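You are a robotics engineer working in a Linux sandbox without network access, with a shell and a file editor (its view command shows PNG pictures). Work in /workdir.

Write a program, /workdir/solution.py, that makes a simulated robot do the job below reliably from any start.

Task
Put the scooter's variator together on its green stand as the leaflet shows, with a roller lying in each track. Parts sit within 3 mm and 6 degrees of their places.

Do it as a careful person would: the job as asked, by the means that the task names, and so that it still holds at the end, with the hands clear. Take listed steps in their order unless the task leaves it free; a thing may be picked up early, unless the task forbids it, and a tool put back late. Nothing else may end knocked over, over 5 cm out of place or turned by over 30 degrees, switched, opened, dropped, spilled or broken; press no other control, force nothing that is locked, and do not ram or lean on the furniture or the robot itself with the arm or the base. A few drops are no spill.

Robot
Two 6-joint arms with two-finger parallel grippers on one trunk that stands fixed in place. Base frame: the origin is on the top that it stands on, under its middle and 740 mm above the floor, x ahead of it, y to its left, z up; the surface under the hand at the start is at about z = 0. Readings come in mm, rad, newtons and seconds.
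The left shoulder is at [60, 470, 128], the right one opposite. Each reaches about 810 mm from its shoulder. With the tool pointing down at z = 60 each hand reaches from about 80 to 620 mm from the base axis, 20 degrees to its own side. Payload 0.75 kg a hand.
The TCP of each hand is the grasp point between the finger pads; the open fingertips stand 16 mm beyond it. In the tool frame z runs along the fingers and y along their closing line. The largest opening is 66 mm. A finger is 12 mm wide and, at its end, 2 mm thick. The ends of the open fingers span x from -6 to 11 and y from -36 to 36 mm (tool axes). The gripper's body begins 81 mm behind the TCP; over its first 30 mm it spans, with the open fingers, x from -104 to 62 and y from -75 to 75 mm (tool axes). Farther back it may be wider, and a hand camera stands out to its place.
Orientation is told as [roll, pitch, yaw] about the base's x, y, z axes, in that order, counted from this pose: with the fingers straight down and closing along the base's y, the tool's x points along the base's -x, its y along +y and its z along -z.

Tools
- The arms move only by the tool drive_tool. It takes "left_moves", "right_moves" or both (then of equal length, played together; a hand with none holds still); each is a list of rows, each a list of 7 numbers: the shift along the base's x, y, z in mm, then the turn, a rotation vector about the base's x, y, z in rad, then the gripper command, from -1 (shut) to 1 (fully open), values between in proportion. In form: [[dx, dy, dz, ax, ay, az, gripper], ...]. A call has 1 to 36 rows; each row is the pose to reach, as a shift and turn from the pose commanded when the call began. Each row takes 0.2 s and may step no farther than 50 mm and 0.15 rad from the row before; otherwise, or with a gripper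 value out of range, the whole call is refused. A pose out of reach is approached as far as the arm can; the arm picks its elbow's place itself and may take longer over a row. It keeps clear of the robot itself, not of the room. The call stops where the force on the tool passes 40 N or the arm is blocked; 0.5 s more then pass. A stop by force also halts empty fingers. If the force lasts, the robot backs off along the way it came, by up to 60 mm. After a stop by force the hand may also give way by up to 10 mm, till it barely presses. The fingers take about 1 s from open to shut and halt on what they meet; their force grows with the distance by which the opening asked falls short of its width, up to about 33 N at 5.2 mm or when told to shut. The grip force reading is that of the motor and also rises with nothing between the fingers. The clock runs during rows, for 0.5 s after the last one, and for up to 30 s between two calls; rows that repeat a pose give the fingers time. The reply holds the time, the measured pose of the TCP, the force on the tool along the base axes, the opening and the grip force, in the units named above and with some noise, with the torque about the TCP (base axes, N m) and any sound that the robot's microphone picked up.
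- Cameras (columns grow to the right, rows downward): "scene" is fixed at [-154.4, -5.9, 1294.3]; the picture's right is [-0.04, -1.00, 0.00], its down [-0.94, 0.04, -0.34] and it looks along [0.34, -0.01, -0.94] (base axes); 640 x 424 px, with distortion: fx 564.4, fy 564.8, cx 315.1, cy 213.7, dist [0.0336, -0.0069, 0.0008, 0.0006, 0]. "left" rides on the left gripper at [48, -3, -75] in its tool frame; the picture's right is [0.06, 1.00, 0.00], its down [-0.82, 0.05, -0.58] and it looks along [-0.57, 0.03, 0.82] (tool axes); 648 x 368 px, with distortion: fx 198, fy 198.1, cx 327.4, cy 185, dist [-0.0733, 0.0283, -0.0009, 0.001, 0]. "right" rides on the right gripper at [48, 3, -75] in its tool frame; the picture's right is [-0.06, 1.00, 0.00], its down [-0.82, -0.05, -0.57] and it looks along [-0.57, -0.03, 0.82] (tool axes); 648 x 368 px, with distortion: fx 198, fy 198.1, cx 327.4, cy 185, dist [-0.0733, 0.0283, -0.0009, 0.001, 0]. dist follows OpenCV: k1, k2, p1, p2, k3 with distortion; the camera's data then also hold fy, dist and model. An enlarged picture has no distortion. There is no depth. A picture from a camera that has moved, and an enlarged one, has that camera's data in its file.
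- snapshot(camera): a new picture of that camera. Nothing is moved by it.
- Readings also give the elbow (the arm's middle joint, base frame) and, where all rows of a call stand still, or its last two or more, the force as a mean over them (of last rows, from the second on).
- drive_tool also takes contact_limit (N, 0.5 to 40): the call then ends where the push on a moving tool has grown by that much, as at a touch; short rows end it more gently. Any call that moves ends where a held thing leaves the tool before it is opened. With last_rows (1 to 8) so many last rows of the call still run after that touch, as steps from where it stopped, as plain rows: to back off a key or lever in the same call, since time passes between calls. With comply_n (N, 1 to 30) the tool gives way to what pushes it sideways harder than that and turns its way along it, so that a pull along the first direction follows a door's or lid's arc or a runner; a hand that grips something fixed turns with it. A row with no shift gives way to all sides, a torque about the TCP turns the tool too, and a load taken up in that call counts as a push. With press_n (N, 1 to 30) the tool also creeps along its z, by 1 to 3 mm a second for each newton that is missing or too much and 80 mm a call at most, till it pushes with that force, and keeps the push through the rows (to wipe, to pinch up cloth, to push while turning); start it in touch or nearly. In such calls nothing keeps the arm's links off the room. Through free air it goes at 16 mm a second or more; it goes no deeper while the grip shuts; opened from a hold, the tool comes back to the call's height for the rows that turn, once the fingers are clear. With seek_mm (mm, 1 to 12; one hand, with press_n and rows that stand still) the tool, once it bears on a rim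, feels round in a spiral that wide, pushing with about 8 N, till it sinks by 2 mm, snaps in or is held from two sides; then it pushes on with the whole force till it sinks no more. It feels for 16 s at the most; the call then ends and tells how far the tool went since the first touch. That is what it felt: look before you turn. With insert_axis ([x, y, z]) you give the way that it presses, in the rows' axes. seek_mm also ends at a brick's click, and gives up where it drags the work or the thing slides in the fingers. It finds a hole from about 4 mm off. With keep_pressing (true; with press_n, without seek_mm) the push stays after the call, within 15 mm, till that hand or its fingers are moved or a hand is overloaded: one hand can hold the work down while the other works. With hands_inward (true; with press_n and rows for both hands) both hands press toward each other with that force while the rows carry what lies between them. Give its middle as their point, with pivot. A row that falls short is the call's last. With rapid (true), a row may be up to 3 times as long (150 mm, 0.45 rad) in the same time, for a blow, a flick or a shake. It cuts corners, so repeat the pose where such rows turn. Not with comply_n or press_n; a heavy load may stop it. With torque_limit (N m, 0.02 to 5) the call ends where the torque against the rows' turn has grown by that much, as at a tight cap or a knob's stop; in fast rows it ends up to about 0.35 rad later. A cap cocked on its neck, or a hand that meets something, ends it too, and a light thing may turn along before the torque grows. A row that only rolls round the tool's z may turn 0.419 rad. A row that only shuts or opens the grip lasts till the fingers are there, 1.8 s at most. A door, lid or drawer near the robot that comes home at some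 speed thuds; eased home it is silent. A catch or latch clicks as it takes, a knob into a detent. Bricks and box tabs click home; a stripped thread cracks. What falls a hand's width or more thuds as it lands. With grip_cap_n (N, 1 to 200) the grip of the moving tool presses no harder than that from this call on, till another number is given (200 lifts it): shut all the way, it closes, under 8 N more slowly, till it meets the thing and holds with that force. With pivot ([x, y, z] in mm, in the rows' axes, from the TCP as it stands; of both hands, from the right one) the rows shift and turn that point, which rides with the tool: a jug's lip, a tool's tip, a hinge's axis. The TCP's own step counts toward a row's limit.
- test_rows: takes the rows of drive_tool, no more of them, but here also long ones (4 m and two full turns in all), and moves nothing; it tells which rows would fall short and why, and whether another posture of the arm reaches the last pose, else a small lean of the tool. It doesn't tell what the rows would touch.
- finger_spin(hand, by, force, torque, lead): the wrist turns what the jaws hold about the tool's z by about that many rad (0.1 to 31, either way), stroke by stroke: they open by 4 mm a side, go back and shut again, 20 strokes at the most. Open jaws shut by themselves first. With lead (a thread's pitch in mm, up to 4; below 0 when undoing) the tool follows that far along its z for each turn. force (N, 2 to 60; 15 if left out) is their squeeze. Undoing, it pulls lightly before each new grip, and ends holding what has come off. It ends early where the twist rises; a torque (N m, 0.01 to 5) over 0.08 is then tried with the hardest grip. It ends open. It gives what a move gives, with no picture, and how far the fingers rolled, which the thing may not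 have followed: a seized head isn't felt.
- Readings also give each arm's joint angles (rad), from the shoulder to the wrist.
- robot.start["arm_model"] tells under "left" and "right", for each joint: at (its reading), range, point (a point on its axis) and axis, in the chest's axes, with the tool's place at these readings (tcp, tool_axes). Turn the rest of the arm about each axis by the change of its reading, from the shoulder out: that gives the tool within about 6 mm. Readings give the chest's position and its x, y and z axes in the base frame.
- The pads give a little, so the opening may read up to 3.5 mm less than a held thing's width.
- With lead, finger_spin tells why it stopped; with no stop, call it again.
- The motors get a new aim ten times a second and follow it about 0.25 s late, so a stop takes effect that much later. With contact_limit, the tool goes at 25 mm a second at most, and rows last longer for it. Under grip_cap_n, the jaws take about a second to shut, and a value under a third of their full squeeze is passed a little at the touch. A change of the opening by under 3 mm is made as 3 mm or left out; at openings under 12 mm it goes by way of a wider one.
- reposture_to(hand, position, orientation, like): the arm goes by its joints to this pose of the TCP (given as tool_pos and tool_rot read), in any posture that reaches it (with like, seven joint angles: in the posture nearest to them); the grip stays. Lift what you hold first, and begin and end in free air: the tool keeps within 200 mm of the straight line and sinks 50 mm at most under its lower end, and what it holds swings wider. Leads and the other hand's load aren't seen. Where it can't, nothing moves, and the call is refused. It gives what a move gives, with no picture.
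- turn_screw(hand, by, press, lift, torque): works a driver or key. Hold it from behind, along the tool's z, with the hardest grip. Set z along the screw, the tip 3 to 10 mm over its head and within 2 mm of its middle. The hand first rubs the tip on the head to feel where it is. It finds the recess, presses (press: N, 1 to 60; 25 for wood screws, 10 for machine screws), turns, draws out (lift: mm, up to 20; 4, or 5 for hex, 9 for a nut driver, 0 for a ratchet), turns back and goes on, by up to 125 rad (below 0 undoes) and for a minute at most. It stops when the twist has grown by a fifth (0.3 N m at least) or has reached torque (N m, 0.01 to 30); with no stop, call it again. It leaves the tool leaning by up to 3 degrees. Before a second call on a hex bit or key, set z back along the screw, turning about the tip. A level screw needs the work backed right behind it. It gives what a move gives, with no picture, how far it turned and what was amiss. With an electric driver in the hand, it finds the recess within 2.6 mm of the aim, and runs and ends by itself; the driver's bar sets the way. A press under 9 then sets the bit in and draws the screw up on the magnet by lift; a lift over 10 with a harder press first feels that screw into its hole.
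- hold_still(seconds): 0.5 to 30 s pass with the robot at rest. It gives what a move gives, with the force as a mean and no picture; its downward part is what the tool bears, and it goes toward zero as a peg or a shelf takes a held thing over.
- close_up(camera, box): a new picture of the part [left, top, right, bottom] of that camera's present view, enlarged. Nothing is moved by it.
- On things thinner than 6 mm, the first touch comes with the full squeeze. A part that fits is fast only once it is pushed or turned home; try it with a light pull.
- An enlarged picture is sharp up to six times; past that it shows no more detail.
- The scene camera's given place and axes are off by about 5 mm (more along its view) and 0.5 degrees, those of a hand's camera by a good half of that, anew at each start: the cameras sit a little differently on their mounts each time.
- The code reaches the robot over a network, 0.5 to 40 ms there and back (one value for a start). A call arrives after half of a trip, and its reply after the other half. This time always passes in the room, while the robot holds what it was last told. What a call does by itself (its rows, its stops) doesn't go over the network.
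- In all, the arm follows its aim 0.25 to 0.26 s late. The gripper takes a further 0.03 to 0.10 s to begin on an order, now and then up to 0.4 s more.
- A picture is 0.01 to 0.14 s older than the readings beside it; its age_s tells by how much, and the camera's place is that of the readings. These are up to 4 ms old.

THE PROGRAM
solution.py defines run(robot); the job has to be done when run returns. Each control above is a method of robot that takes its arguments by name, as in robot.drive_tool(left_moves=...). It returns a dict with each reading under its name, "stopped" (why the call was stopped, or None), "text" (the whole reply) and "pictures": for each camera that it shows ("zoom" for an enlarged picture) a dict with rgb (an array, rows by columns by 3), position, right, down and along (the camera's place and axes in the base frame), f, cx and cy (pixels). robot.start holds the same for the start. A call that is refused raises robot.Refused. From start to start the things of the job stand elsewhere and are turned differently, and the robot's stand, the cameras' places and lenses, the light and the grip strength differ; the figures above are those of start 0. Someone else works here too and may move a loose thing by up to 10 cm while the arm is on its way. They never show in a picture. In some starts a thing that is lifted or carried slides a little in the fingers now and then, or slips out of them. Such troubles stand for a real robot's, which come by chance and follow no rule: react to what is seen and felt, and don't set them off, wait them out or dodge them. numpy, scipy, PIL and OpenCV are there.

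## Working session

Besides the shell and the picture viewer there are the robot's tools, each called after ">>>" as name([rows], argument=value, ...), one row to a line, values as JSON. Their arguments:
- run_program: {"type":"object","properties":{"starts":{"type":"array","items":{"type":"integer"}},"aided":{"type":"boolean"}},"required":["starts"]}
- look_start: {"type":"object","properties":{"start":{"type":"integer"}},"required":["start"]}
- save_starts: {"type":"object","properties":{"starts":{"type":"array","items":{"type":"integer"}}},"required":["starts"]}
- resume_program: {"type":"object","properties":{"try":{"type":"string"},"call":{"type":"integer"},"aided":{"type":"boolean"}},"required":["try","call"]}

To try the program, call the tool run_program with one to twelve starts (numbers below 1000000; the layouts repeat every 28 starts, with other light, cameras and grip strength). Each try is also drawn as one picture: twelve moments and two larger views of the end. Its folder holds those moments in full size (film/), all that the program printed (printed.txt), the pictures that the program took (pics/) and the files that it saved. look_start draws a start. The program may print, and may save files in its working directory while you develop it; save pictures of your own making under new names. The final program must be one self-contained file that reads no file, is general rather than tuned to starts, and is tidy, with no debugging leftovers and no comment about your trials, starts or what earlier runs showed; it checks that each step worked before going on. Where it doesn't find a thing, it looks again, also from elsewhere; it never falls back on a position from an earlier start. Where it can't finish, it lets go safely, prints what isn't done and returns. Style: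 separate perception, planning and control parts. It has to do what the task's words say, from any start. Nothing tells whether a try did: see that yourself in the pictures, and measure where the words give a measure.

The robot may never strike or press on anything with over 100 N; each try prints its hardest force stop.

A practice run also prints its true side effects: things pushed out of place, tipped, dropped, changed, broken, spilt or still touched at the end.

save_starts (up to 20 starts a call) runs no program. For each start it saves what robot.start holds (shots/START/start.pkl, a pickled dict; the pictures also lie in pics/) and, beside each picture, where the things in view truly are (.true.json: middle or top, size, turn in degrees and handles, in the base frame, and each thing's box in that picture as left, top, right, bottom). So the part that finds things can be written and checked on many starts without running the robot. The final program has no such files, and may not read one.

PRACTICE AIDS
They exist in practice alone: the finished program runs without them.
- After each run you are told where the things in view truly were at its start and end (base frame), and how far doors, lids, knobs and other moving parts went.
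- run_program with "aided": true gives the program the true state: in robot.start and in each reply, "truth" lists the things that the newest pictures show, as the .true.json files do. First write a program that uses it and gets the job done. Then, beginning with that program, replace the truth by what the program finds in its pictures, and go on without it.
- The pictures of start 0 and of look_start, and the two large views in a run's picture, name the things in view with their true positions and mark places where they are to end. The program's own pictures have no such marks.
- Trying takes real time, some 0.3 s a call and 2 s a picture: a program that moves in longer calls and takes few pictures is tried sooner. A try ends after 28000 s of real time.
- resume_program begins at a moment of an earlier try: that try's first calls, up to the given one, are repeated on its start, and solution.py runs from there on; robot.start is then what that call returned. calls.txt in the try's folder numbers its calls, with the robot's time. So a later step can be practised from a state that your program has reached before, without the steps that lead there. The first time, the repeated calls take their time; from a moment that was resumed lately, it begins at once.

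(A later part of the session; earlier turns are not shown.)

View /tmp/b.png

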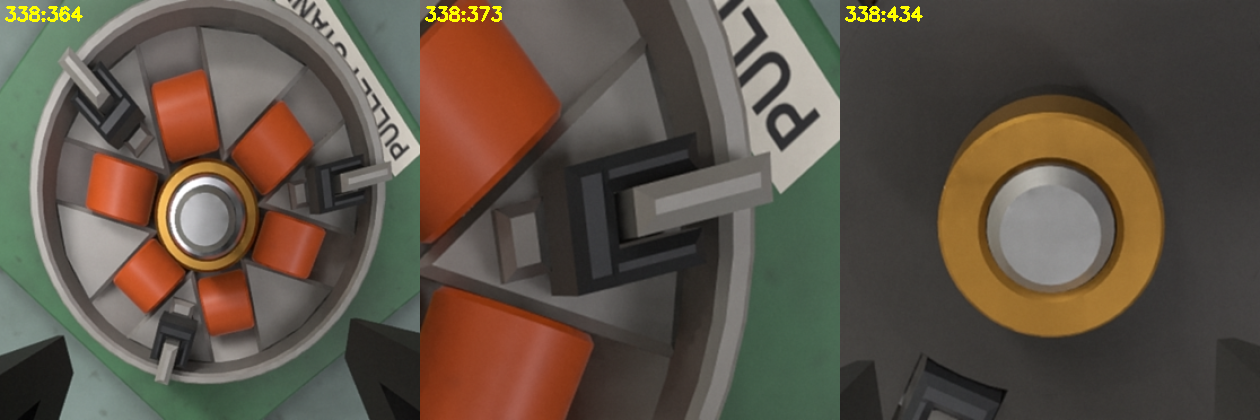

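```bash
cd /workdir && sed -n 1060,1560p solution.py
```

```text
    def headroom(self, points, rooms):
        """By how much each of these points clears what is under and beside it."""
        return points[:, 2] - self.widened[(rooms, *self.cell(points))] - 0.7 * ROOMS[rooms]

    def level_floor(self, point, radius):
        """The floor's height if it is flat and bare this far round a point, else None."""
        i, j = self.cell(point)
        patch = self.height[i - radius:i + radius + 1, j - radius:j + radius + 1]
        return float(patch.max()) if patch.size and np.ptp(patch) < 0.1 and patch.max() < BOARD_TOP + 1 else None


# ----------------------------------------------------------------------------------------------
# Planning: grasps, places to set a part down, and ways. Poses are the hand's, in the pulley's frame.
# ----------------------------------------------------------------------------------------------

HOVER = 24.

# A plan takes a part by `grasp` and carries it to `hover`, over a free `spot` or else over the seat.
Grasp = namedtuple('Grasp', 'hand width opening lean cost')
Plan = namedtuple('Plan', 'arm grasp hover spot')


def hand_axes(yaw, lean):
    """The hand pointing down, leaned so that its tips point along the yaw."""
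    return rot_z(yaw) @ rot(-Y * lean) @ DOWN


def raised(place, by):
    return shift(z=by) @ place


def stands(kind, axes):
    """Whether a part lies on one of its ends, not on its side."""
    return kind == 'plate' or abs(axes[2, 2]) > 0.7


def turns_left(kind, axes):
    """How many quarter turns a part lacks of lying as it will in the pulley."""
    if kind == 'roller':
        return int(stands(kind, axes))
    return 2 * int(axes[2, 2] < 0 and kind in SPINS) if stands(kind, axes) else 1


def stance(part):
    """Axes of the part as it lies: z up, and x along its own z unless that stands upright."""
    axes, standing = part.pose[:3, :3], stands(*part)
    along = axes[:, 0 if standing else 2]
    if part.kind == 'slide' or standing:
        k = 2 if standing else np.argmax(np.abs(axes[2, :2]))
        up = axes[:, k] * np.sign(axes[2, k])
    else:
        up = unit(Z - along * along[2])
    return np.c_[along, np.cross(up, along), up]


def grasps(part, for_seat):
    """The ways to take a part: those fit for seating it, or else all that hold it safely."""
    kind, frame, mesh = part.kind, stance(part), MESHES[part.kind]
    standing = stands(*part)
    yaws = range(0, 360, 15 if standing and kind != 'slide' else 90)
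    leans = (0, 10, -10, 20, -20) + (30, -30, 40, -40, 45, -45, 50, -50) * (kind != 'plate')
    depths = {'collar': (1, -1.5), 'plate': (2.3,), 'slide': (1.5, -1.5)}.get(kind, (3.5, 1))
    if for_seat:
        yaws = {'roller': (90, 270), 'slide': (0, 180)}.get(kind, yaws)
        leans = leans if kind == 'roller' else (0,)
        depths = {'boss': (-2.5,), 'roller': (-3,), 'slide': (-1,)}.get(kind, depths[:1])
    middle = apply(part.pose, Z * 6.5 * (kind == 'plate'))
    ends = [middle + 9 * way for way in ([frame[:, 2]] if standing else [frame[:, 0], -frame[:, 0]])]
    for yaw, lean in product(np.radians(yaws), np.radians(leans)):
        axes = frame @ hand_axes(yaw, lean)
        width = 22.9 if kind == 'plate' else np.ptp(mesh.vertices @ (part.pose[:3, :3].T @ axes[:, 1]))
        safe_depths = depths if kind in ('slide', 'collar') or abs(lean) > 0.5 else depths[:1]
        flat_faces = kind == 'slide' or abs(axes[:, 1] @ part.pose[:3, 2]) > 0.7
        play = (0, 3.5, -3.5, 6.5, -6.5) if not for_seat and (flat_faces or not standing) else (0,)
        anchors = ends if kind == 'boss' and not flat_faces else [middle]
        for anchor, depth, aside, spare in product(anchors, safe_depths, play, (11, 6)):
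            cost = (abs(lean) + 0.5 * (spare < 8) + 0.3 * (kind == 'slide' and width > 11.6) + (width > 30)
                    + 0.2 * depths.index(depth) + 0.1 * abs(aside))
            tips = anchor + depth * axes[:, 2] + aside * np.cross(axes[:, 1], frame[:, 2])
            yield Grasp(pose(axes, tips), width, width + spare, lean, cost)


def pinches(part):
    """The ways to take a part that lies anyhow: by any two opposite sides, towards their upper end."""
    axes, points = part.pose[:3, :3], MESHES[part.kind].vertices @ part.pose[:3, :3].T
    top = axes[:, 2] * np.copysign(1, axes[2, 2])
    upper = {'slide': 3 * Z, 'collar': 2 * top, 'roller': 4 * top, 'boss': 12 * top * top[2]}[part.kind]
    spins = np.radians(range(0, 360, 90 if part.kind == 'slide' else 10))
    lines = [(axes @ rot_z(spin) @ X, upper) for spin in spins] + [(way * top, 5 * Z) for way in (1, -1)]
    for (closing, anchor), lean, depth, spare in product(lines, np.radians(range(-30, 31, 15)), (6, 4, 2), (9, 6, 3.5)):
        width, ahead = np.ptp(points @ closing), rot(closing * lean) @ unit(closing * closing[2] - Z)
        if abs(closing[2]) < 0.65 and width < 30:
            hand = pose(np.c_[np.cross(closing, ahead), closing, ahead], part.pose[:3, 3] + anchor + depth * ahead)
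            yield Grasp(hand, width, width + spare, 0, angle_between(ahead, -Z) + 1 / depth + 2 / spare)


def drawn_back(hand, by):
    """The hand raised in the plane of its pads, so that they keep clear of what lies between them."""
    return shift(*by * unit(Z - hand[:3, 1] * hand[2, 1])) @ hand


def off_mast(arm, hand):
    """The level shift, in the plane of the pads, that a hand needs before it may rise beside the mast's foot."""
    offset, along = (hand - arm.calibration.base)[:3, 3] * [1, 1, 0], unit(np.cross(hand[:3, 1], Z))
    return along * (along @ unit(offset)) * max(82 - np.linalg.norm(offset), 0)


def hover_for(arm, grasp):
    """The hand's pose from which it goes down to a grasp."""
    return shift(*off_mast(arm, grasp.hand)) @ drawn_back(grasp.hand, HOVER)


def is_over(arm, grasp):
    """Whether the hand is about where it would go down to this grasp from."""
    return is_near(arm.hand(), hover_for(arm, grasp), 12, 0.3)


def any_grasp(arm, grasp):
    return True


def seatings(seat, held):
    """The poses of the hand that put a part, held in it at this pose, in its seat."""
    if seat.kind == 'roller':
        both = [hand_axes(heading(seat.pose[:, 0]) + flip, 0) for flip in (0, np.pi)]
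        return [pose(axes, seat.pose[:3, 3] - axes @ held[:3, 3]) for axes in both]
    if held[2, 2] > 0:
        held = held @ UPSIDE_DOWN
    spins = SPINS.get(seat.kind, np.radians(range(0, 360, 30)))
    return [seat.pose @ pose(rot_z(spin)) @ inv(held) for spin in spins]


def strain(arm, hand):
    """How awkward a pose is to work at and to lift from; None if it is out of reach or the wrist too straight."""
    q, lifted = arm.joints_for(hand), arm.joints_for(raised(hand, HOVER + 15))
    if q is None or lifted is None or min(q[4], lifted[4]) < 0.4:
        return None
    return 0.04 * q[5] ** 2 + 0.1 * q[3] ** 2 + max(0.7 - q[4], 0) + max(1 - q[2], 0) + 0.05 * np.abs(q - arm.q).sum()


class Planner:
    """Plans the next move of one part among the others, by a `wanted` arm and grasp; after `failures`, in other ways."""

    def __init__(self, arms, terrain, part, failures=0, wanted=any_grasp):
        self.arms, self.terrain, self.part, self.failures, self.wanted = arms, terrain, part, failures, wanted
        self.spots, self.astray = {}, on_pulley(part.pose[:3, 3])
        lowest = apply(part.pose, MESHES[part.kind].vertices)[:, 2].min()
        self.sunk = np.clip(min(terrain.height[terrain.cell(part.pose[:3, 3])], BOARD_TOP) - lowest, 0, 9)

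    def has_room(self, hand, opening, least=0):
        points, rooms = hand_points(round(opening))
        return self.terrain.headroom(apply(hand, points), np.maximum(rooms, least)).min() > 0

    def reachable_grasps(self, arm, for_seat):
        options = pinches(self.part) if self.astray and self.part.kind != 'plate' else grasps(self.part, for_seat)
        rated = [(strain(arm, grasp.hand), grasp) for grasp in options if self.wanted(arm, grasp)
                 and self.has_room(drawn_back(grasp.hand, self.sunk + HOVER * self.astray), grasp.opening + 8 * self.astray)]
        whims = np.random.default_rng(self.failures).uniform(0, 0.5 * self.failures, len(rated))
        return sorted((grasp._replace(cost=grasp.cost + cost + whim + self.crowding(grasp))
                       for (cost, grasp), whim in zip(rated, whims) if cost is not None), key=lambda grasp: grasp.cost)

    def crowding(self, grasp):
        """How tight a grasp is. In the pulley the fingers may have to brush past things."""
        if not self.astray:
            return 0.7 * (not self.has_room(raised(grasp.hand, self.sunk + 2.2), grasp.opening, 3))
        points = apply(grasp.hand, hand_points(round(grasp.opening))[0])
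        return sum(weight * np.clip(-self.terrain.headroom(points, room), 0, 3).sum()
                   for room, weight in enumerate((0.15, 0.04, 0.02)))

    def plans(self, seat):
        """Plans that bring the part nearer to its seat, or out of the pulley if it is astray there; the best first."""
        lacking = 0 if self.astray else turns_left(self.part.kind, self.part.pose)
        direct = () if lacking or self.astray else islice(self.seating_plans(seat), 10)
        if self.failures < 2:
            yield from direct
        options = [(arm, grasp) for arm in self.arms for grasp in self.reachable_grasps(arm, False)]
        for turning, handy in ((True, True), (True, False), (False, True)) if lacking else ((False, True),):
            rated = [(grasp.cost + (grasp.lean - turn) ** 2 * turning + grasp.lean ** 2 * turning
                      + 0.15 * self.arms.index(arm), turn, arm, grasp)
                     for arm, grasp in options for turn in ((-np.pi / 2, np.pi / 2) if turning else (0,))
                     if not turning or self.helps(grasp, turn, lacking)]
            for _, turn, arm, grasp in sorted(rated, key=lambda entry: entry[0]):
                spots = [spot for spot in self.free_spots(arm, handy)
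                         if turning or np.linalg.norm(spot - self.part.pose[:3, 3]) > 50]
                end = self.set_down(arm, inv(grasp.hand) @ self.part.pose, grasp.lean - turn, grasp.opening, spots)
                if end:
                    yield Plan(arm, grasp, raised(end[0], 10), end[1])
        yield from direct

    def seating_plans(self, seat):
        arm, clear = self.arms[0], SHAFT_TOP + 12 - apply(seat.pose, MESHES[seat.kind].vertices)[:, 2].min()
        for grasp in self.reachable_grasps(arm, True):
            rated = [(strain(arm, raised(hand, seat.entry)), hand)
                     for hand in seatings(seat, inv(grasp.hand) @ self.part.pose)]
            rated = [entry for entry in rated if entry[0] is not None]
            if rated:
                yield Plan(arm, grasp, raised(min(rated, key=lambda entry: entry[0])[1], clear), None)

    def helps(self, grasp, turn, lacking):
        """Whether this quarter turn about the closing line sets the part more nearly right, fingers on top."""
        after = pose(hand_axes(0, grasp.lean - turn)) @ inv(grasp.hand) @ self.part.pose
        return (abs(grasp.lean - turn) < 0.9 and turns_left(self.part.kind, after) < lacking
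                and (self.part.kind != 'boss' or after[2, 3] < 0))

    def free_spots(self, arm, handy):
        """Bare places that this arm reaches, and the seating arm too if they are to be `handy`."""
        if (arm, handy) not in self.spots:
            shoulders = [a.shoulder() for a in ((arm, self.arms[0]) if handy else (arm,))]
            rated = []
            for x, y in product(range(130, 460, 12), range(-330, 330, 12)):
                spot = apply(arm.calibration.base, [x, y, 0])
                farthest = max(np.linalg.norm((spot - shoulder)[:2]) for shoulder in shoulders)
                floor = self.terrain.level_floor(spot, RADII[self.part.kind] + 8) if farthest < 560 else None
                if floor is not None:
                    crowded = sum(self.terrain.level_floor(spot, radius) is None for radius in (28, 36, 44))
                    cost = max(farthest - 500, 0) + 15 * crowded + 0.15 * np.linalg.norm(spot) + max(200 - x, 0)
                    rated.append((cost, np.r_[spot[:2], floor]))
            self.spots[arm, handy] = [spot for _, spot in sorted(rated, key=lambda entry: entry[0])][:60]
        return self.spots[arm, handy]

    def trouble_ahead(self, place):
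        """How awkward the seating arm will find it to stand the part up, if it is left lying on its side like this."""
        if stands(self.part.kind, place) or self.part.kind == 'roller':
            return 0
        tops = [place[:3, 2]] if self.part.kind == 'slide' else [place[:3, 2], -place[:3, 2]]
        hands = [pose(hand_axes(heading(-way * top), way * 0.75), place[:3, 3]) for top in tops for way in (1, -1)]
        strains = [strain(self.arms[0], hand) for hand in hands if self.has_room(raised(hand, 4), 23)]
        return min(filter(None, strains), default=9)

    def set_down(self, arm, held, lean, opening, spots, drop=0.):
        """The hand's pose that sets the part down with this lean and the free spot for it, or None."""
        rated = []
        for spot in spots:
            for yaw in heading(spot - arm.shoulder()) + np.radians(range(0, 360, 30)):
                hand = resting(self.part.kind, held, hand_axes(yaw, lean), spot + drop * Z)
                cost = strain(arm, hand) if self.has_room(hand, opening) else None
                if cost is not None:
                    rated.append((cost + self.trouble_ahead(hand @ held), hand, spot))
            if any(cost < 9 for cost, *_ in rated):
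                break
        return min(rated, key=lambda entry: entry[0])[1:] if rated else None


def resting(kind, held, axes, spot):
    """The hand's pose, with about these axes, in which the held part rests squarely on a spot."""
    axes = swing(stance(Part(kind, pose(axes) @ held))[:, 2], Z) @ axes
    part = pose(axes) @ held
    lowest = apply(part, MESHES[kind].vertices)[:, 2].min()
    return pose(axes, spot - np.r_[part[:2, 3], lowest])


def route(arm, terrain, start, goal, opening, load=()):
    """Poses to pass on the way to a goal so that the hand and its load stay clear; None if there are none."""
    if arm.joints_for(goal) is None:
        return None
    points = np.vstack([hand_points(opening)[0]] + [apply(part.pose, MESHES[part.kind].vertices[::3]) for part in load])

    def at_least(place, height):
        return raised(place, max(height - place[2, 3], 0))

    def is_clear(way):
        joints = [arm.q if np.allclose(place, arm.hand()) else arm.joints_for(place) for place in way]
        if any(q is None for q in joints):
            return False
        path = np.array([joints[0]] + [q for a, b in zip(joints, joints[1:]) for q in arm.line(a, b)])
        hands = [arm.hand(a + (b - a) * t) for a, b in zip(path, path[1:]) for t in (0.3, 0.7, 1)]
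        return all(terrain.headroom(apply(hand, points), len(ROOMS) - 1).min() > 4 for hand in hands)
    heights = sorted(product((0, 55, 75, 105, 140, 180), repeat=2), key=lambda pair: sum(pair) + abs(pair[0] - pair[1]) / 3)
    for vias in ([], [pose(end[:3, :3], arm.hub()) for end in (start, goal)]):
        tried = set()
        for pair in heights:
            first, last = at_least(start, pair[0]), at_least(goal, pair[1])
            if (first[2, 3], last[2, 3]) not in tried and is_clear([first, *vias, last]):
                return [first] * int(first[2, 3] > start[2, 3]) + [*vias, last] + [goal] * int(last[2, 3] > goal[2, 3])
            tried.add((first[2, 3], last[2, 3]))
    return None


def vantage(arm, target, distance, yaw, slant, off=10):
    """The hand's pose whose camera sees a target from this far and this slant, `off` degrees beside its tips' way."""
    yaw, slant, off = np.radians([yaw, slant, off])
    axes = hand_axes(yaw, slant - off)
    camera = np.asarray(target) - distance * hand_axes(yaw, slant)[:, 2]
    return pose(axes, camera - axes @ inv(arm.hand_in_camera)[:3, 3])


# ----------------------------------------------------------------------------------------------
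# Control: one arm with soft, sticking joints, its fingers and its camera
# ----------------------------------------------------------------------------------------------

FULL_OPENING = 66.
BIAS_LIMITS = np.array([5, 15, 12, 6, 7, 6]) / 1000
SHOULDER, WRIST, TIPS = np.eye(6)[1], np.eye(6)[3:], np.zeros(3)


class Trouble(Exception):
    """A step did not work out."""


class Arm:
    """Moves the hand (origin midway between the fingertips) to true poses in the pulley's frame."""

    def __init__(self, robot, side, calibration):
        self.robot, self.side, self.calibration = robot, side, calibration
        self.chain = calibration.chains[side]
        self.hand_in_camera = inv(calibration.mounts[side]) @ shift(5, 0, 13)
        self.lens = View(robot.start['pictures'][side])
        self.opening, self.bias, self.finger_score = FULL_OPENING, np.zeros(6), 0.5
        self.held = self.grasp = None
        self.note(robot.start)
        self.command = self.q + self.resistance(self.q)[0]

    def note(self, reply):
        self.q, self.width = self.chain.joints_of(reply), reply[self.side + '_width']

    def camera(self, q=None):
        return self.calibration.camera(self.side, self.q if q is None else q)

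    def hand(self, q=None):
        return self.camera(q) @ self.hand_in_camera

    def shoulder(self):
        return apply(self.calibration.base, self.chain.points[1])

    def hub(self):
        """A point in free air from which the hand gets everywhere."""
        return apply(self.calibration.base, [260, np.sign(self.chain.points[1, 1]) * 130, 150])

    def rest(self):
        """Where the hand waits, out of the other's way."""
        return self.calibration.base @ pose(DOWN, [290, np.sign(self.chain.points[1, 1]) * 400, 220])

    def joints_for(self, hand, near=None):
        """The joint readings at which the hand truly has this pose; None if it is out of reach."""
        offsets = self.calibration.offsets[self.side]
        tool = inv(self.calibration.base) @ hand @ inv(self.calibration.mounts[self.side] @ self.hand_in_camera)
        q = self.chain.upright_posture(tool) if near is None else self.chain.solve(tool, near + offsets)
        return None if q is None else q - offsets

    def posture(self, hand):
        """The joint readings for a pose that has been planned, or that lies close by the hand."""
        q = self.joints_for(hand)
        if q is None and np.linalg.norm((hand - self.hand())[:3, 3]) < 60:
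            q = self.joints_for(hand, self.q)
        if q is None:
            raise Trouble(f"a pose is out of the {self.side} arm's reach")
        return q

    def resistance(self, q):
        """How far the command has to lead each joint: against its load, and against its friction."""
        levers = -self.chain.jacobian(q)[1][5] / 100
        load = np.array([0, 5.2, 0, 0, 0, 0]) - levers * [0, 5.2, 3.7, 6, 5.5, 0]
        friction = np.array([5.2, 0, 0, 3, 3.1, 6.5]) + np.abs(levers) * [0, 2.9, 3.05, 0, 0, 0]
        return load / 1000 + self.bias, friction / 1000

    def learn(self, lag):
        self.bias = np.clip(self.bias + lag, -BIAS_LIMITS, BIAS_LIMITS)

    def rows_for(self, commands):
        """Rows for drive_tool through these joint commands, none too long, each with its command."""
        rows, last = [], self.command
        for command in commands:
            step = pose_step(inv(self.chain.forward(last)) @ self.chain.forward(command))
            count = int(1 + max(np.linalg.norm(step[:3]) / 0.145, np.linalg.norm(step[3:]) / 48))
            rows += [last + (command - last) * k / count for k in range(1, count + 1)]
            last = command
        return rows

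    def moves_to(self, tools):
        origin, grip = self.chain.forward(self.command), float(np.clip(2 * self.opening / FULL_OPENING - 1, -1, 1))
        return {self.side + '_moves': [[*(tool[:3, 3] - origin[:3, 3]).tolist(), *rotvec(tool @ inv(origin)).tolist(), grip]
                                       for tool in tools]}

    def send(self, commands):
        rows = self.rows_for(commands)
        for first in range(0, len(rows), 36):
            reply = self.robot.drive_tool(**self.moves_to(map(self.chain.forward, rows[first:first + 36])))
            self.note(reply)
            self.command = rows[first:first + 36][-1]
            if reply['stopped'] or any('out of reach' in key for key in reply):
                self.command = self.q + self.resistance(self.q)[0]
                raise Trouble(f"the {self.side} arm was stopped: {reply['stopped'] or 'it can go no farther'}")

    def follow(self, path):
        """Runs through these joint readings, one a row, and leaves each joint at rest in its play."""
        commands, last, lead = [], self.q, np.zeros(6)
        for q in path:
            load, friction = self.resistance(q)
            if np.abs(q - last).max() > 1e-6:
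                lead = np.clip((q - last) / 0.0005, -1, 1) * (np.abs(q - last) > 0.0002)
            commands.append(q + load + lead * friction)
            last = q
        self.send(commands + [commands[-1], last + load])

    def line(self, start, goal, slow=0.):
        """Joint readings along a straight line between two sets of them; the last `slow` mm go slowly."""
        a, b = self.hand(start)[:3, 3], self.hand(goal)[:3, 3]
        length = max(np.linalg.norm(b - a), 1e-6)
        turn = 4 * max(np.linalg.norm(rotvec(inv(self.hand(q)) @ self.hand(q + (goal - start) / 4)))
                       for q in (start, (start + goal) / 2))
        share = max(1 - slow / length, 0)
        fast, gentle = int(np.ceil(share * max(length / 38, turn / 0.125))), int(np.ceil(min(slow, length) / 3))
        path = []
        for t in np.r_[np.linspace(0, share, fast + 1)[1:], np.linspace(share, 1, gentle + 1)[1:]]:
            between = start + (goal - start) * t
            q = self.joints_for(pose(self.hand(between)[:3, :3], a + (b - a) * t), between)
            path.append(between if q is None or np.abs(q - between).max() > 0.7 else q)
        return path

    def path_through(self, goals, slow=0.):
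        path = [self.q]
        for k, goal in enumerate(goals, 1):
            q = self.posture(goal)
            path += self.line(path[-1], q, slow if k == len(goals) else 0) + [q] * (k < len(goals))
        return path[1:]

    def accepts(self, *goals):
        """Whether the robot will let the hand pass through these poses, even if it strays towards the mast or its foot."""
        def strayed(tool):
            nearest = min(-tool[:2, 3], self.chain.points[0, :2] - tool[:2, 3], key=np.linalg.norm)
            return shift(*6 * unit(nearest)) @ tool
        path = self.path_through(goals, HOVER + 12)[::-1]
        tools = [self.chain.forward(q + self.resistance(q)[0]) for q in path[::len(path) // 36 + 1][::-1]]
        return not any('fall short' in key for key in self.robot.test_rows(**self.moves_to(map(strayed, tools))))

    def go(self, *goals, slow=0.):
        """Moves along straight lines through these poses."""
        self.follow(self.path_through(goals, slow))
        if np.linalg.norm(self.hand()[:3, 3] - goals[-1][:3, 3]) > 20:
            raise Trouble(f'the {self.side} hand did not get where it should')

    def come_down(self, *goals):
        """Ends a way with a slow descent in free air, and learns from it how far the joints sag."""
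        above = raised(goals[-1], 12)
        self.go(*goals[:-1], above, goals[-1], slow=13)
        aim = self.posture(goals[-1])
        moved = np.abs(aim - self.posture(above)) > 0.006
        self.learn(0.5 * (aim - self.q) * moved)

    def height_over(self, goal, point):
        return (apply(self.hand(), point) - apply(goal, point))[2]

    def dipped(self, by):
        """The joint readings once the shoulder alone has lowered the hand by this much."""
        return self.q + SHOULDER * 0.01 * by / (self.hand() - self.hand(self.q + 0.01 * SHOULDER))[2, 3]

    def miss(self, goal, point, q):
        """How far a point that rides with the hand is from plumb over its place, and the turn lacking (mm at 30 mm)."""
        hand = self.hand(q)
        return np.r_[(apply(goal, point) - apply(hand, point))[:2], 30 * rotvec(goal @ inv(hand))[2]]

    def wrist_step(self, goal, point, q):
        """The change of the wrist's joints, which stick least, that makes up for the miss at these readings."""
        miss = self.miss(goal, point, q)
        slopes = np.array([miss - self.miss(goal, point, q + 1e-4 * joint) for joint in WRIST]) / 1e-4
        return np.linalg.solve(slopes @ slopes.T + 20 * np.eye(3), slopes @ miss) @ WRIST

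    def sway(self, q, swing, pace, count):
        """Sways the wrist ever less widely about these readings, which frees it, and a part, from friction."""
        load, friction = self.resistance(q)
        middle = q + load + SHOULDER * friction * (q[1] > self.q[1] + 0.001)
        offsets = [(1 - k / count) * np.sign(np.cos(k * pace + np.radians([-45, 45, 135]))) for k in range(count + 1)]
        self.send([middle + swing * (offset * [0.8, 1, 1.2]) @ WRIST for offset in offsets] + [q + load])

    def trim(self, goal, point, q):
        aim = self.q + self.wrist_step(goal, point, q)
        self.sway(aim, 0.017, np.pi, 10)
        self.learn(0.3 * np.clip(aim - self.q, -0.004, 0.004) * WRIST.sum(0))

    def align(self, goal, point, tolerance, over=0.):
        """Sets the hand `over` a goal so that a point that rides with it gets there by the shoulder alone."""
        for attempt in range(10):
            height = self.height_over(goal, point)
            q = self.dipped(height * (over > 0))
            tilt, miss = angle_between(self.hand()[:3, 2], goal[:3, 2]), self.miss(goal, point, q)
            if np.linalg.norm(miss[:2]) > 4 or tilt > 0.04 or (over and not -3 < height - over < 5):
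                self.come_down(raised(goal, over))
            elif np.linalg.norm(miss) > tolerance * (1 + attempt / 4):
                self.trim(goal, point, q)
            else:
                return
        raise Trouble(f'the {self.side} hand does not settle where it should')

    def dip(self, goal, point):
        """Lowers a point that rides with the hand by the shoulder alone, so that no other joint jerks it aside."""
        height = self.height_over(goal, point)
        self.follow(np.linspace(self.q, self.dipped(height), int(abs(height) / 2.5) + 2)[1:])

    def lower(self, goal, point):
        """Takes a point that rides with the hand slowly to its place, turning only in the arm's own plane."""
        axis = self.calibration.base[:3, :3] @ self.chain.frames(self.q)[2][1]
        hand = turned(self.hand(), rot(axis * (axis @ rotvec(goal @ inv(self.hand())))))
        self.go(shift(*(apply(goal, point) - apply(hand, point))) @ hand, slow=100)

    def touch_down(self, goal):
        """Lowers the fingertips to a goal, urging them on if friction holds them a little short of it."""
        self.lower(goal, TIPS)
        short = self.height_over(goal, TIPS)
        if 1.8 < short < 8:
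            self.dip(raised(goal, -min(0.6 * short, 2.5)), TIPS)
```

```bash
cd /workdir && sed -n 1560,2045p solution.py
```

```text
            self.dip(raised(goal, -min(0.6 * short, 2.5)), TIPS)

    def ease_in(self, goal, point):
        """Presses lightly and sways while a held part stands on an edge short of its goal; tells whether it is there."""
        for swing in (0.018, 0.027):
            height = self.height_over(goal, point)
            if height > 1.8:
                q = self.dipped(min(height, 4))
                self.sway(q + self.wrist_step(goal, point, self.dipped(1)), swing, np.pi / 2, 16)
                if 3.5 < self.height_over(goal, point) < height - 2:
                    self.lower(goal, point)
        return self.height_over(goal, point) < 1.8

    def lift(self, by):
        """Raises the hand by this much, or as nearly as the arm reaches."""
        goals = (raised(self.hand(), share * by) for share in (1, 0.7, 0.4))
        goal = next((goal for goal in goals if self.joints_for(goal) is not None), None)
        if goal is not None:
            self.go(goal)

    def jump(self, q):
        """Goes to these joint readings in free air by the robot's own way, which also makes the command known."""
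        q = q + self.resistance(q)[0]
        tool = self.chain.forward(q)
        angles = Rotation.from_matrix(tool[:3, :3] @ DOWN).as_euler('xyz')
        reply = self.robot.reposture_to(hand=self.side, position=tool[:3, 3].tolist(),
                                        orientation=angles.tolist(), like=np.insert(q, 2, 0).tolist())
        self.note(reply)
        self.command = q

    def settle(self):
        """Waits for the arm, which after a wide move comes to rest later than its readings do."""
        self.note(self.robot.hold_still(seconds=3))

    def back_off(self):
        """Gets the hand up into free air and the command known again."""
        if self.hand()[2, 3] < 125:
            self.lift(35)
        self.bias = np.zeros(6)
        self.jump(self.q)

    def load(self):
        return [self.held] if self.held else []

    def let_go(self, spare):
        """Opens the fingers by this much; gives the part where it is left."""
        part, self.held = Part(self.held.kind, self.hand() @ self.held.pose), None
        self.grip(self.grasp.width + spare)
        return part

    def grip(self, opening):
        self.opening = opening
        self.send([self.command])

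    def look(self, point=None, radius=None):
        """An enlarged picture that shows `radius` mm round a point, or else the whole view."""
        camera, size = self.camera(), self.lens.size
        if point is None:
            picture = self.robot.snapshot(camera=self.side)['pictures'][self.side]
        else:
            seen = apply(inv(camera), point)
            half = size / size[1] * np.clip(radius * self.lens.f[1] / max(seen[2], 1), size[1] / 12, size[1] / 2)
            middle = np.clip(self.lens.project(seen), half, size - half)
            box = np.round(np.r_[middle - half, middle + half]).astype(int).tolist()
            picture = self.robot.close_up(camera=self.side, box=box)['pictures']['zoom']
        view = View(picture)
        view.pose, view.covers = camera, [(finger_mesh(self.width), self.hand_in_camera)]
        return view

    def measure_fingers(self):
        if self.finger_score < 0.9:
            fit = find_fingers(self.look(self.hand()[:3, 3], 33), self.hand_in_camera, self.width)
            if fit.score > self.finger_score:
                self.hand_in_camera, self.finger_score = fit.pose, fit.score

    def look_at_held(self, others=()):
        """Notes how the part lies in the fingers now; tells whether it was seen there."""
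        kind, expected = self.held
        for radius in (6, 15) * (self.width > 5):
            view = self.look(apply(self.hand(), expected[:3, 3]), RADII[kind] + radius)
            place = find_held(view, kind, self.hand(), expected, others, radius)
            if place is not None:
                self.held = Part(kind, place)
                return True
        return False


# ----------------------------------------------------------------------------------------------
# Control: getting about and looking
# ----------------------------------------------------------------------------------------------

# Looks for the pulley: target in the robot's frame, distance, yaw.
OVERVIEWS = (((300, -130, 0), 360, 0), ((260, -60, 0), 310, 10), ((340, -230, 0), 330, 20), ((300, -130, 0), 300, 90))
# Looks at the pulley: distance, yaw, slant.
SIGHTS = {'right': ((220, 70, 30), (200, 150, 10), (200, -60, 10)), 'left': ((330, -70, 40), (360, -92, 52))}
# Looks into the pulley: distance, yaw, slant.
INSPECTIONS = ((135, 50, 0), (135, 140, 12), (135, -30, 12))
# Looks over the work top: arm, target in the robot's frame, distance, yaw, slant.
OUTLOOKS = ([(0, (280, y, 0), 340, 90, slant) for y, slant in ((-30, 15), (-200, 5), (-370, 0))]
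            + [(1, (280, y, 0), 340, -90, slant) for y, slant in ((130, 5), (290, 0))])
FURTHER_OUTLOOKS = [(int(y > 0), (x, y, 0), 280, yaw, slant) for y in (-320, -180, -40, 100, 240, 380)
                    for x, yaw, slant in ((430, 0, 25), (130, -110 * np.sign(y), 20))]


class Scout:
    """Moves the arms clear of all things, and keeps the scene up to date with what their cameras show."""

    def __init__(self, robot):
        self.robot, self.calibration, self.scene = robot, Calibration(robot.start), Scene()
        self.arms = [Arm(robot, side, self.calibration) for side in SIDES]
        self.busy, self.letdowns, self.pulley_lost, self.searched = None, [], False, False

    def terrain(self, without=None):
        return Terrain(self.calibration.base, self.scene, without)

    def way(self, arm, goal, opening=0.):
        way = route(arm, self.terrain(), arm.hand(), goal, max(opening, arm.width), arm.load())
        if way is None:
            raise Trouble(f'there is no free way for the {arm.side} hand')
        return way

    def use(self, arm):
        """Gets the other arm out of the way."""
        other = self.busy
        if other not in (None, arm) and np.linalg.norm((other.hand() - other.rest())[:3, 3]) > 30:
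            other.go(*self.way(other, other.rest(), other.opening))
        self.busy = arm

    def travel(self, arm, goal):
        """Takes the open hand to a pose in free air; tells whether it got there."""
        if arm.joints_for(goal) is None:
            return False
        self.use(arm)
        try:
            way = self.way(arm, goal, FULL_OPENING if arm.hand()[2, 3] > 95 else 0)
            if not arm.accepts(*way):
                return False
            arm.go(*way)
            if arm.opening < FULL_OPENING:
                arm.grip(FULL_OPENING)
        except Trouble:
            arm.back_off()
            return False
        return True

    def get_bearings(self):
        """Finds the pulley and the fingers, and from those how the arms truly stand; then the parts."""
        right, left = self.arms
        left.jump(left.posture(left.rest()))
        for target, distance, yaw in OVERVIEWS:
            right.jump(right.posture(vantage(right, apply(self.calibration.base, target), distance, yaw, 5)))
            right.settle()
            overview, joints = right.look(), right.q
            if self.take_sighting(right, *self.spot_pulley(right, overview)):
                break
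        else:
            raise Trouble('the pulley was not found')
        for arm in self.arms:
            self.calibrate(arm)
            if arm is right:
                overview.pose = right.camera(joints)
                self.scene.leaflet = find_leaflet(overview)
            self.survey([outlook for outlook in OUTLOOKS if self.arms[outlook[0]] is arm])

    def calibrate(self, arm):
        """Sights the pulley and the fingers from several sides, and from further ones till enough sightings agree."""
        sights, calibration = SIGHTS[arm.side], self.calibration
        wanted = len(sights) + (arm is self.arms[0])
        for distance, yaw, slant in sights + tuple((d + 20, yaw + 12, slant + 6) for d, yaw, slant in sights):
            if calibration.agreeing(arm.side) < wanted and self.travel(arm, vantage(arm, 50 * Z, distance, yaw, slant)):
                view = arm.look(45 * Z, 70)
                self.take_sighting(arm, view, find_pulley(view, np.eye(4)))
                arm.measure_fingers()
        if calibration.agreeing(arm.side) < wanted - 1:
            raise Trouble(f'the {arm.side} camera does not make out the pulley')

    def spot_pulley(self, arm, overview, mesh=PULLEY):
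        """A closer view of the green stand that an overview shows, and the pulley's fit in it."""
        stand = find_stand(overview, self.calibration.base)
        view = arm.look(stand + 40 * Z, 100)
        return view, find_pulley(view, pose(point=stand), np.radians(np.arange(0, 360, 10)), mesh)

    def take_sighting(self, arm, view, fit):
        if is_pulley(fit):
            self.calibration.add(arm.side, arm.q, inv(fit.pose) @ view.pose)
        return is_pulley(fit)

    def follow_pulley(self, arm):
        """Notes where the pulley, which may have been shifted, stands now as seen from the hand."""
        scene, held = self.scene, [part.kind for part in arm.load()]
        view = arm.look(apply(scene.pulley, PULLEY_MIDDLE), max([55] + [2 * RADII[kind] for kind in held]))
        others = scene.bodies()[1:] + [(MESHES[part.kind], arm.hand() @ part.pose) for part in arm.load()]
        maybe_lidded = 'plate' in scene.missing() and 'plate' not in held
        fit = track_pulley(view, scene.pulley, others, [PULLEY] + [LIDDED_PULLEY] * maybe_lidded)
        self.pulley_lost = not is_pulley(fit)
        if self.pulley_lost:
            raise Trouble('the pulley is not where it was')
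        scene.pulley = levelled(fit.pose, PULLEY_MIDDLE)

    def seek_pulley(self):
        """Looks from high up for the pulley when it has been moved far."""
        arm, base = self.arms[0], self.calibration.base
        for target, distance, yaw in [(apply(inv(base), self.scene.pulley[:3, 3]), 330, 20), *OVERVIEWS]:
            if self.travel(arm, vantage(arm, apply(base, target), distance, yaw, 5)):
                _, fit = self.spot_pulley(arm, arm.look(), LIDDED_PULLEY)
                if is_pulley(fit):
                    self.scene.pulley, self.pulley_lost = levelled(fit.pose, PULLEY_MIDDLE), False
                    return
        raise Trouble('the pulley was not found again')

    def doubts(self, point):
        """How often a part was expected here in vain or gave trouble."""
        return sum(np.linalg.norm((point - other)[:2]) < 15 for other in self.letdowns)

    def is_news(self, point):
        """Whether a part could lie here that is not known yet."""
        x, y, _ = apply(inv(self.calibration.base), point)
        known = any(np.linalg.norm((point - part.pose[:3, 3])[:2]) < RADII[part.kind] + 6 for part in self.scene.parts())
        return (x > -110 and abs(y) < 540 and np.hypot(x, y) > 50 and not known and self.doubts(point) < 4
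                and not self.scene.on_leaflet(point) and not (self.scene.on_stand(point) and not self.letdowns))

    def scan(self, arm, target, radius, leaning):
        """Takes a closer look at each spot that may be a missing part, lying squarely or also `leaning`."""
        scene = self.scene
        if scene.leaflet is None:
            scene.leaflet = find_leaflet(arm.look())
        wide = arm.look(target, radius)
        for kind in NEEDED:
            spots = [spot for spot in find_spots(wide, kind, target, 280) if self.is_news(spot)]
            for spot in spots[:NEEDED[kind] + 3]:
                kinds = [k for k in dict.fromkeys((kind, 'boss')) if k in scene.missing()]
                if kinds and self.is_news(spot):
                    view = arm.look(spot, RADII[kind] + 30)
                    part = next(filter(None, (recognise(view, k, spot, scene) for k in kinds)), None)
                    if part is None and 'plate' in kinds and scene.on_stand(spot):
                        part = find_leaning(view, 'plate', view.at_height(spot, 42), scene)
                    elif part is None and kind in kinds and leaning:
                        part = find_leaning(view, kind, view.at_height(spot, 14), scene)
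                    if (part and self.is_news(part.pose[:3, 3]) and not scene.buries(part)
                            and not scene.is_in_line(part, view.pose[:3, 3])):
                        scene.loose.append(part)

    def survey(self, outlooks, leaning=False):
        """Looks for missing parts from one outlook after the other until none is missing."""
        for index, target, distance, yaw, slant in outlooks:
            arm, target = self.arms[index], apply(self.calibration.base, target)
            if self.scene.missing() and self.travel(arm, vantage(arm, target, distance, yaw, slant, 7)):
                self.scan(arm, target, 0.46 * distance, leaning)

    def search(self):
        """Looks for what is missing, first round the place where something last went wrong and in the pulley."""
        if self.letdowns:
            target = apply(inv(self.calibration.base), self.letdowns[-1]) * [1, 1, 0]
            index = int(target[1] > 0)
            yaw = np.degrees(heading(target - self.arms[index].chain.points[1]))
            self.survey([(index, target, 290, yaw + turn, 20) for turn in (0, 60)])
            self.search_pulley()
        self.survey(OUTLOOKS + FURTHER_OUTLOOKS)
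        if self.scene.missing():
            # The missing part may have knocked another away and lie in its place.
            self.scene.loose = self.scene.strays()
            self.survey(OUTLOOKS + FURTHER_OUTLOOKS)
        self.survey(OUTLOOKS + FURTHER_OUTLOOKS, leaning=True)
        self.searched = True

    def look_into_pulley(self, sight):
        """Takes the seating hand to a sight of the pulley (None: where it is); tells whether it got there."""
        arm = self.arms[0]
        there = sight is None or self.travel(arm, vantage(arm, apply(self.scene.pulley, PULLEY_MIDDLE), *sight))
        if there:
            self.follow_pulley(arm)
        return there

    def search_pulley(self):
        """Looks whether a missing part has fallen into a seat or lies astray in the pulley."""
        arm, scene = self.arms[0], self.scene
        for sight in INSPECTIONS:
            if scene.missing() and self.look_into_pulley(sight):
                for index in scene.vacant():
                    if SEATS[index].kind in scene.missing():
                        self.check_seat(index)
                for kind in scene.missing():
                    fits = [find_stray(arm.look(spot, RADII[kind] + 14), kind, spot, scene)
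                            for spot in stray_spots(arm.look(apply(scene.pulley, 62 * Z), 55), kind, scene)]
                    fits = [fit for fit in fits if fit and self.doubts(fit.pose[:3, 3]) < 6]
                    if fits:
                        scene.loose.append(Part(kind, max(fits, key=evidence).pose))

    def check_seat(self, index):
        scene, seat = self.scene, self.scene.seat(index)
        scene.seated.discard(index)
        if is_seated(self.arms[0].look(seat.pose[:3, 3], RADII[seat.kind] + 10), seat, scene.bodies()):
            scene.seated.add(index)

    def inspect(self, indices, sights):
        """Checks these seats from one sight after the other till all are seen filled."""
        for sight in sights:
            if indices and self.look_into_pulley(sight):
                for index in indices:
                    self.check_seat(index)
                indices = [index for index in indices if index not in self.scene.seated]
        if indices:
            self.letdowns.append(self.scene.pulley[:3, 3])
            raise Trouble(f'a {SEATS[indices[0]].kind} is not seen in its seat')


# ----------------------------------------------------------------------------------------------
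# Control: the job, step by step
# ----------------------------------------------------------------------------------------------

# In the pulley the fingertips stay above `lowest_tips` and open by `spare`, clear of its bush, stops and ribs.
# A part has most play if it is aimed `outward` of its seat by so much, as it enters and as it ends.
Fitting = namedtuple('Fitting', 'lowest_tips spare outward')
FITTINGS = {'boss': Fitting(55.7, 4, (0, 0)), 'roller': Fitting(59.3, 2.4, (0.8, 0.8)),
            'slide': Fitting(59.3, 3.5, (-0.7, 0.2)), 'plate': Fitting(66, 5, (0, 0)), 'collar': Fitting(74, 5, (0, 0))}


class Job(Scout):
    def choose_plan(self, part, seat, wishes, approved=None):
        """The best plan that the robot accepts, for the first of the wishes that can be met, and the way to its start."""
        terrain, around, failures = self.terrain(), self.terrain(part), max(self.doubts(part.pose[:3, 3]) - 1, 0)
        planners = (Planner(self.arms, around, part, failures, wish) for wish in wishes)
        for plan in (plan for planner in planners for plan in islice(planner.plans(seat), 120)):
            arm, hand, load = plan.arm, plan.grasp.hand, [Part(part.kind, inv(plan.grasp.hand) @ part.pose)]
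            if route(arm, around, raised(hand, HOVER + 10), raised(plan.hover, 12), plan.grasp.width, load):
                self.use(arm)
                hover = hover_for(arm, plan.grasp)
                way = route(arm, terrain, arm.hand(), raised(hover, 12), plan.grasp.opening + 8)
                known = approved and arm is approved.arm and is_near(hand, approved.grasp.hand, 3, 0.1)
                if way and (known or arm.accepts(*way, hover, hand)):
                    return plan, way
        self.scene.forget(part)
        raise Trouble(f'there is no way to take a {part.kind}')

    def reach_for(self, part, seat):
        """Brings a hand over a part and looks at it from there; gives the part as seen and the plan for it."""
        def same_arm(other, grasp):
            return other is arm
        plan, way = self.choose_plan(part, seat, [any_grasp])
        for looks in range(5):
            arm, middle = plan.arm, part.pose[:3, 3]
            arm.opening = plan.grasp.opening + 8
            arm.come_down(*way[:-1], hover_for(arm, plan.grasp))
            self.scene.forget(part)
            seen = find_again(arm.look(middle, RADII[part.kind] + 12), part, self.scene)
            if seen is None:
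                raise Trouble(f'a {part.kind} is not where it was')
            part = seen
            self.scene.loose.append(part)
            # Views may disagree on the best grasp: after one change of mind, any that the hand is over will do.
            plan, way = self.choose_plan(part, seat, [is_over] * (looks > 0) + [same_arm, any_grasp], plan)
            if is_over(plan.arm, plan.grasp):
                return part, plan
        raise Trouble(f'a {part.kind} looks different each time')

    def pick(self, arm, part, grasp):
        arm.opening = grasp.opening
        arm.align(hover_for(arm, grasp), TIPS, 0.9)
        arm.touch_down(grasp.hand)
        if arm.height_over(grasp.hand, TIPS) > 3.5:
            raise Trouble(f'the fingers do not get round a {part.kind}')
        if np.linalg.norm(arm.miss(grasp.hand, TIPS, arm.q)[:2]) > 1.5:
            arm.trim(grasp.hand, TIPS, arm.q)
        arm.grip(0)
        if not -4.5 < arm.width - grasp.width < 2.5:
            arm.grip(grasp.opening)
            raise Trouble(f'the fingers missed a {part.kind}')
        self.scene.forget(part)
        arm.held, arm.grasp = Part(part.kind, inv(grasp.hand) @ part.pose), grasp
        outward = self.scene.out_from_under(part) + off_mast(arm, grasp.hand)[:2]
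        if outward.any():
            arm.go(shift(*outward, 4) @ arm.hand(), slow=100)
        arm.lift(HOVER + 10)

    def carry(self, arm, hover):
        """Brings the held part to hover somewhere, and looks how it lies in the fingers there."""
        arm.come_down(*self.way(arm, raised(hover, 12))[:-1], hover)
        if not arm.look_at_held():
            raise Trouble(f'a {arm.held.kind} is not in the hand as it should be')

    def put_down(self, arm, release):
        arm.touch_down(raised(release, -0.5))
        self.scene.loose.append(arm.let_go(7))
        arm.lift(HOVER + 15)

    def take_aim(self, arm, index):
        """The hand's pose, turned much as it is, that seats the held part in the pulley as that is seen now."""
        self.follow_pulley(arm)
        return min(seatings(self.scene.seat(index), arm.held.pose),
                   key=lambda hand: np.linalg.norm(rotvec(inv(hand) @ arm.hand())))

    def push_home(self, arm, seat, release):
        """Feeds the held part in and lowers it as far as the fingers may go; tells whether it got there."""
        lowest_tips, _, outward = FITTINGS[seat.kind]
        entering, ending = (shift(*by * seat.pose[:3, 0]) @ release for by in outward)
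        nose = arm.held.pose[:3, 3] + 19 * Z * (seat.kind == 'boss')
        end = max(lowest_tips - release[2, 3], -0.5)
        entered = raised(entering, seat.entry - 6 if seat.entry - 9 > end else end)
        arm.align(raised(entering, seat.entry - 1.5), nose, 0.4, 6)
        arm.dip(entered, nose)
        if not arm.ease_in(entered, nose):
            return False
        if seat.entry - 9 > end:
            arm.lower(raised(ending, end), nose)
            arm.ease_in(raised(ending, end), nose)
        arm.look_at_held(self.scene.bodies())
        return lies_in(seat, arm.hand() @ arm.held.pose, max(end, 0) + 3.5, 9)

    def insert(self, arm, index):
        kind, _, entry = SEATS[index]
        release = self.take_aim(arm, index)
        for _ in range(4):
            arm.come_down(raised(release, entry + 4.5))
            if not arm.look_at_held():
                raise Trouble(f'the {kind} is not in the hand as it should be')
            release = self.take_aim(arm, index)
            if self.push_home(arm, self.scene.seat(index), release):
                break
            arm.go(raised(arm.hand(), release[2, 3] + entry + 8 - arm.hand()[2, 3]), slow=100)
        else:
            raise Trouble(f'the {kind} does not go in')
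        arm.let_go(FITTINGS[kind].spare)
        arm.go(raised(arm.hand(), 16), raised(arm.hand(), 40))
        self.inspect([index], (None, *INSPECTIONS))

    def advance(self, index):
        """Seats a part, or else turns one, brings it nearer or takes a stray one out of the pulley."""
        if self.pulley_lost:
            self.seek_pulley()
        if not self.searched or all(part.kind != SEATS[index].kind for part in self.scene.loose):
            self.search()
        if index in self.scene.seated:
            return
        seat = self.scene.seat(index)
        candidates = self.scene.strays() or [part for part in self.scene.loose if part.kind == seat.kind]
        if not candidates:
            self.letdowns = self.letdowns[-1:] or [self.scene.pulley[:3, 3]]
            raise Trouble(f'no loose {seat.kind} is in sight')
        part = min(candidates, key=lambda part: 100 * self.doubts(part.pose[:3, 3])
                   + np.linalg.norm((part.pose[:3, 3] - self.arms[0].shoulder())[:2]))
        where = part.pose[:3, 3]
        self.letdowns.append(where)
        part, plan = self.reach_for(part, seat)
        self.pick(plan.arm, part, plan.grasp)
        self.letdowns = [point for point in self.letdowns if np.linalg.norm((point - where)[:2]) > 15]
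        arm = plan.arm
        self.carry(arm, plan.hover)
        if plan.spot is None:
            self.insert(arm, index)
        else:
            self.put_down(arm, resting(*arm.held, arm.hand()[:3, :3], plan.spot))

    def recover(self):
        """Gets the busy hand empty and into free air."""
        arm, self.searched = self.busy, False
        where = arm.hand()[:3, 3]
        arm.back_off()
        for part in self.scene.strays():
            self.scene.forget(part)
        if arm.held and arm.width < 5:
            self.letdowns.append(where)
            arm.held = None
        if arm.held:
            planner = Planner(self.arms, self.terrain(), Part(arm.held.kind, arm.hand() @ arm.held.pose))
            spots = planner.free_spots(arm, True) + planner.free_spots(arm, False)
            ends = (planner.set_down(arm, arm.held.pose, arm.grasp.lean, arm.grasp.opening, spots, drop)
                    for drop in (0, 3, 8))
            release, _ = next(filter(None, ends), (None, None))
            if release is None:
                raise Trouble(f'there is no place to set the {arm.held.kind} down')
            arm.come_down(*self.way(arm, raised(release, 22))[:-1], raised(release, 10))
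            self.put_down(arm, release)

    def attempt(self, step, *arguments):
        """Runs a step; tells whether it worked."""
        try:
            step(*arguments)
        except (Trouble, self.robot.Refused) as trouble:
            print('Setback:', trouble)
            return False
        return True

    def assemble(self):
        """Fills the seats in the leaflet's order, and looks over all that the plate will hide before it goes on."""
        setbacks, inspected = [0] * len(SEATS), False
        for _ in range(90):
```

```bash
cd /workdir && python - <<'E'
import cv2,numpy as np
ims=[]
for run,n in (('064_start334',394),('064_start334',406),('064_start334',407),('064_start334',410)):
    im=cv2.imread('runs/%s/pics/%03d_zoom.png'%(run,n)); h,w=im.shape[:2]
    im=cv2.resize(im,(560,int(560*h/w)),interpolation=cv2.INTER_AREA); cv2.putText(im,'334:%d'%n,(4,20),0,.6,(0,255,255),2); ims.append(im[:316])
cv2.imwrite('/tmp/b.png',np.vstack([np.hstack(ims[:2]),np.hstack(ims[2:])]))
E
grep -n -i "setback" runs/063_start1135/printed.txt runs/063_start1037/printed.txt; cat dev/lg.sh
```

```text
runs/063_start1135/printed.txt:1:Setback: there is no way to take a roller
runs/063_start1037/printed.txt:1:Setback: a slide is not where it was
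#!/bin/bash
# lg.sh RUN [from to] : compact log
f=/workdir/runs/$1/log.txt
awk -v a=${2:-0} -v b=${3:-99999} '$1+0>=a && $1+0<=b' $f | sed 's/  */ /g' | grep -v "${X:-^$}" | cut -c1-${W:-130}
```

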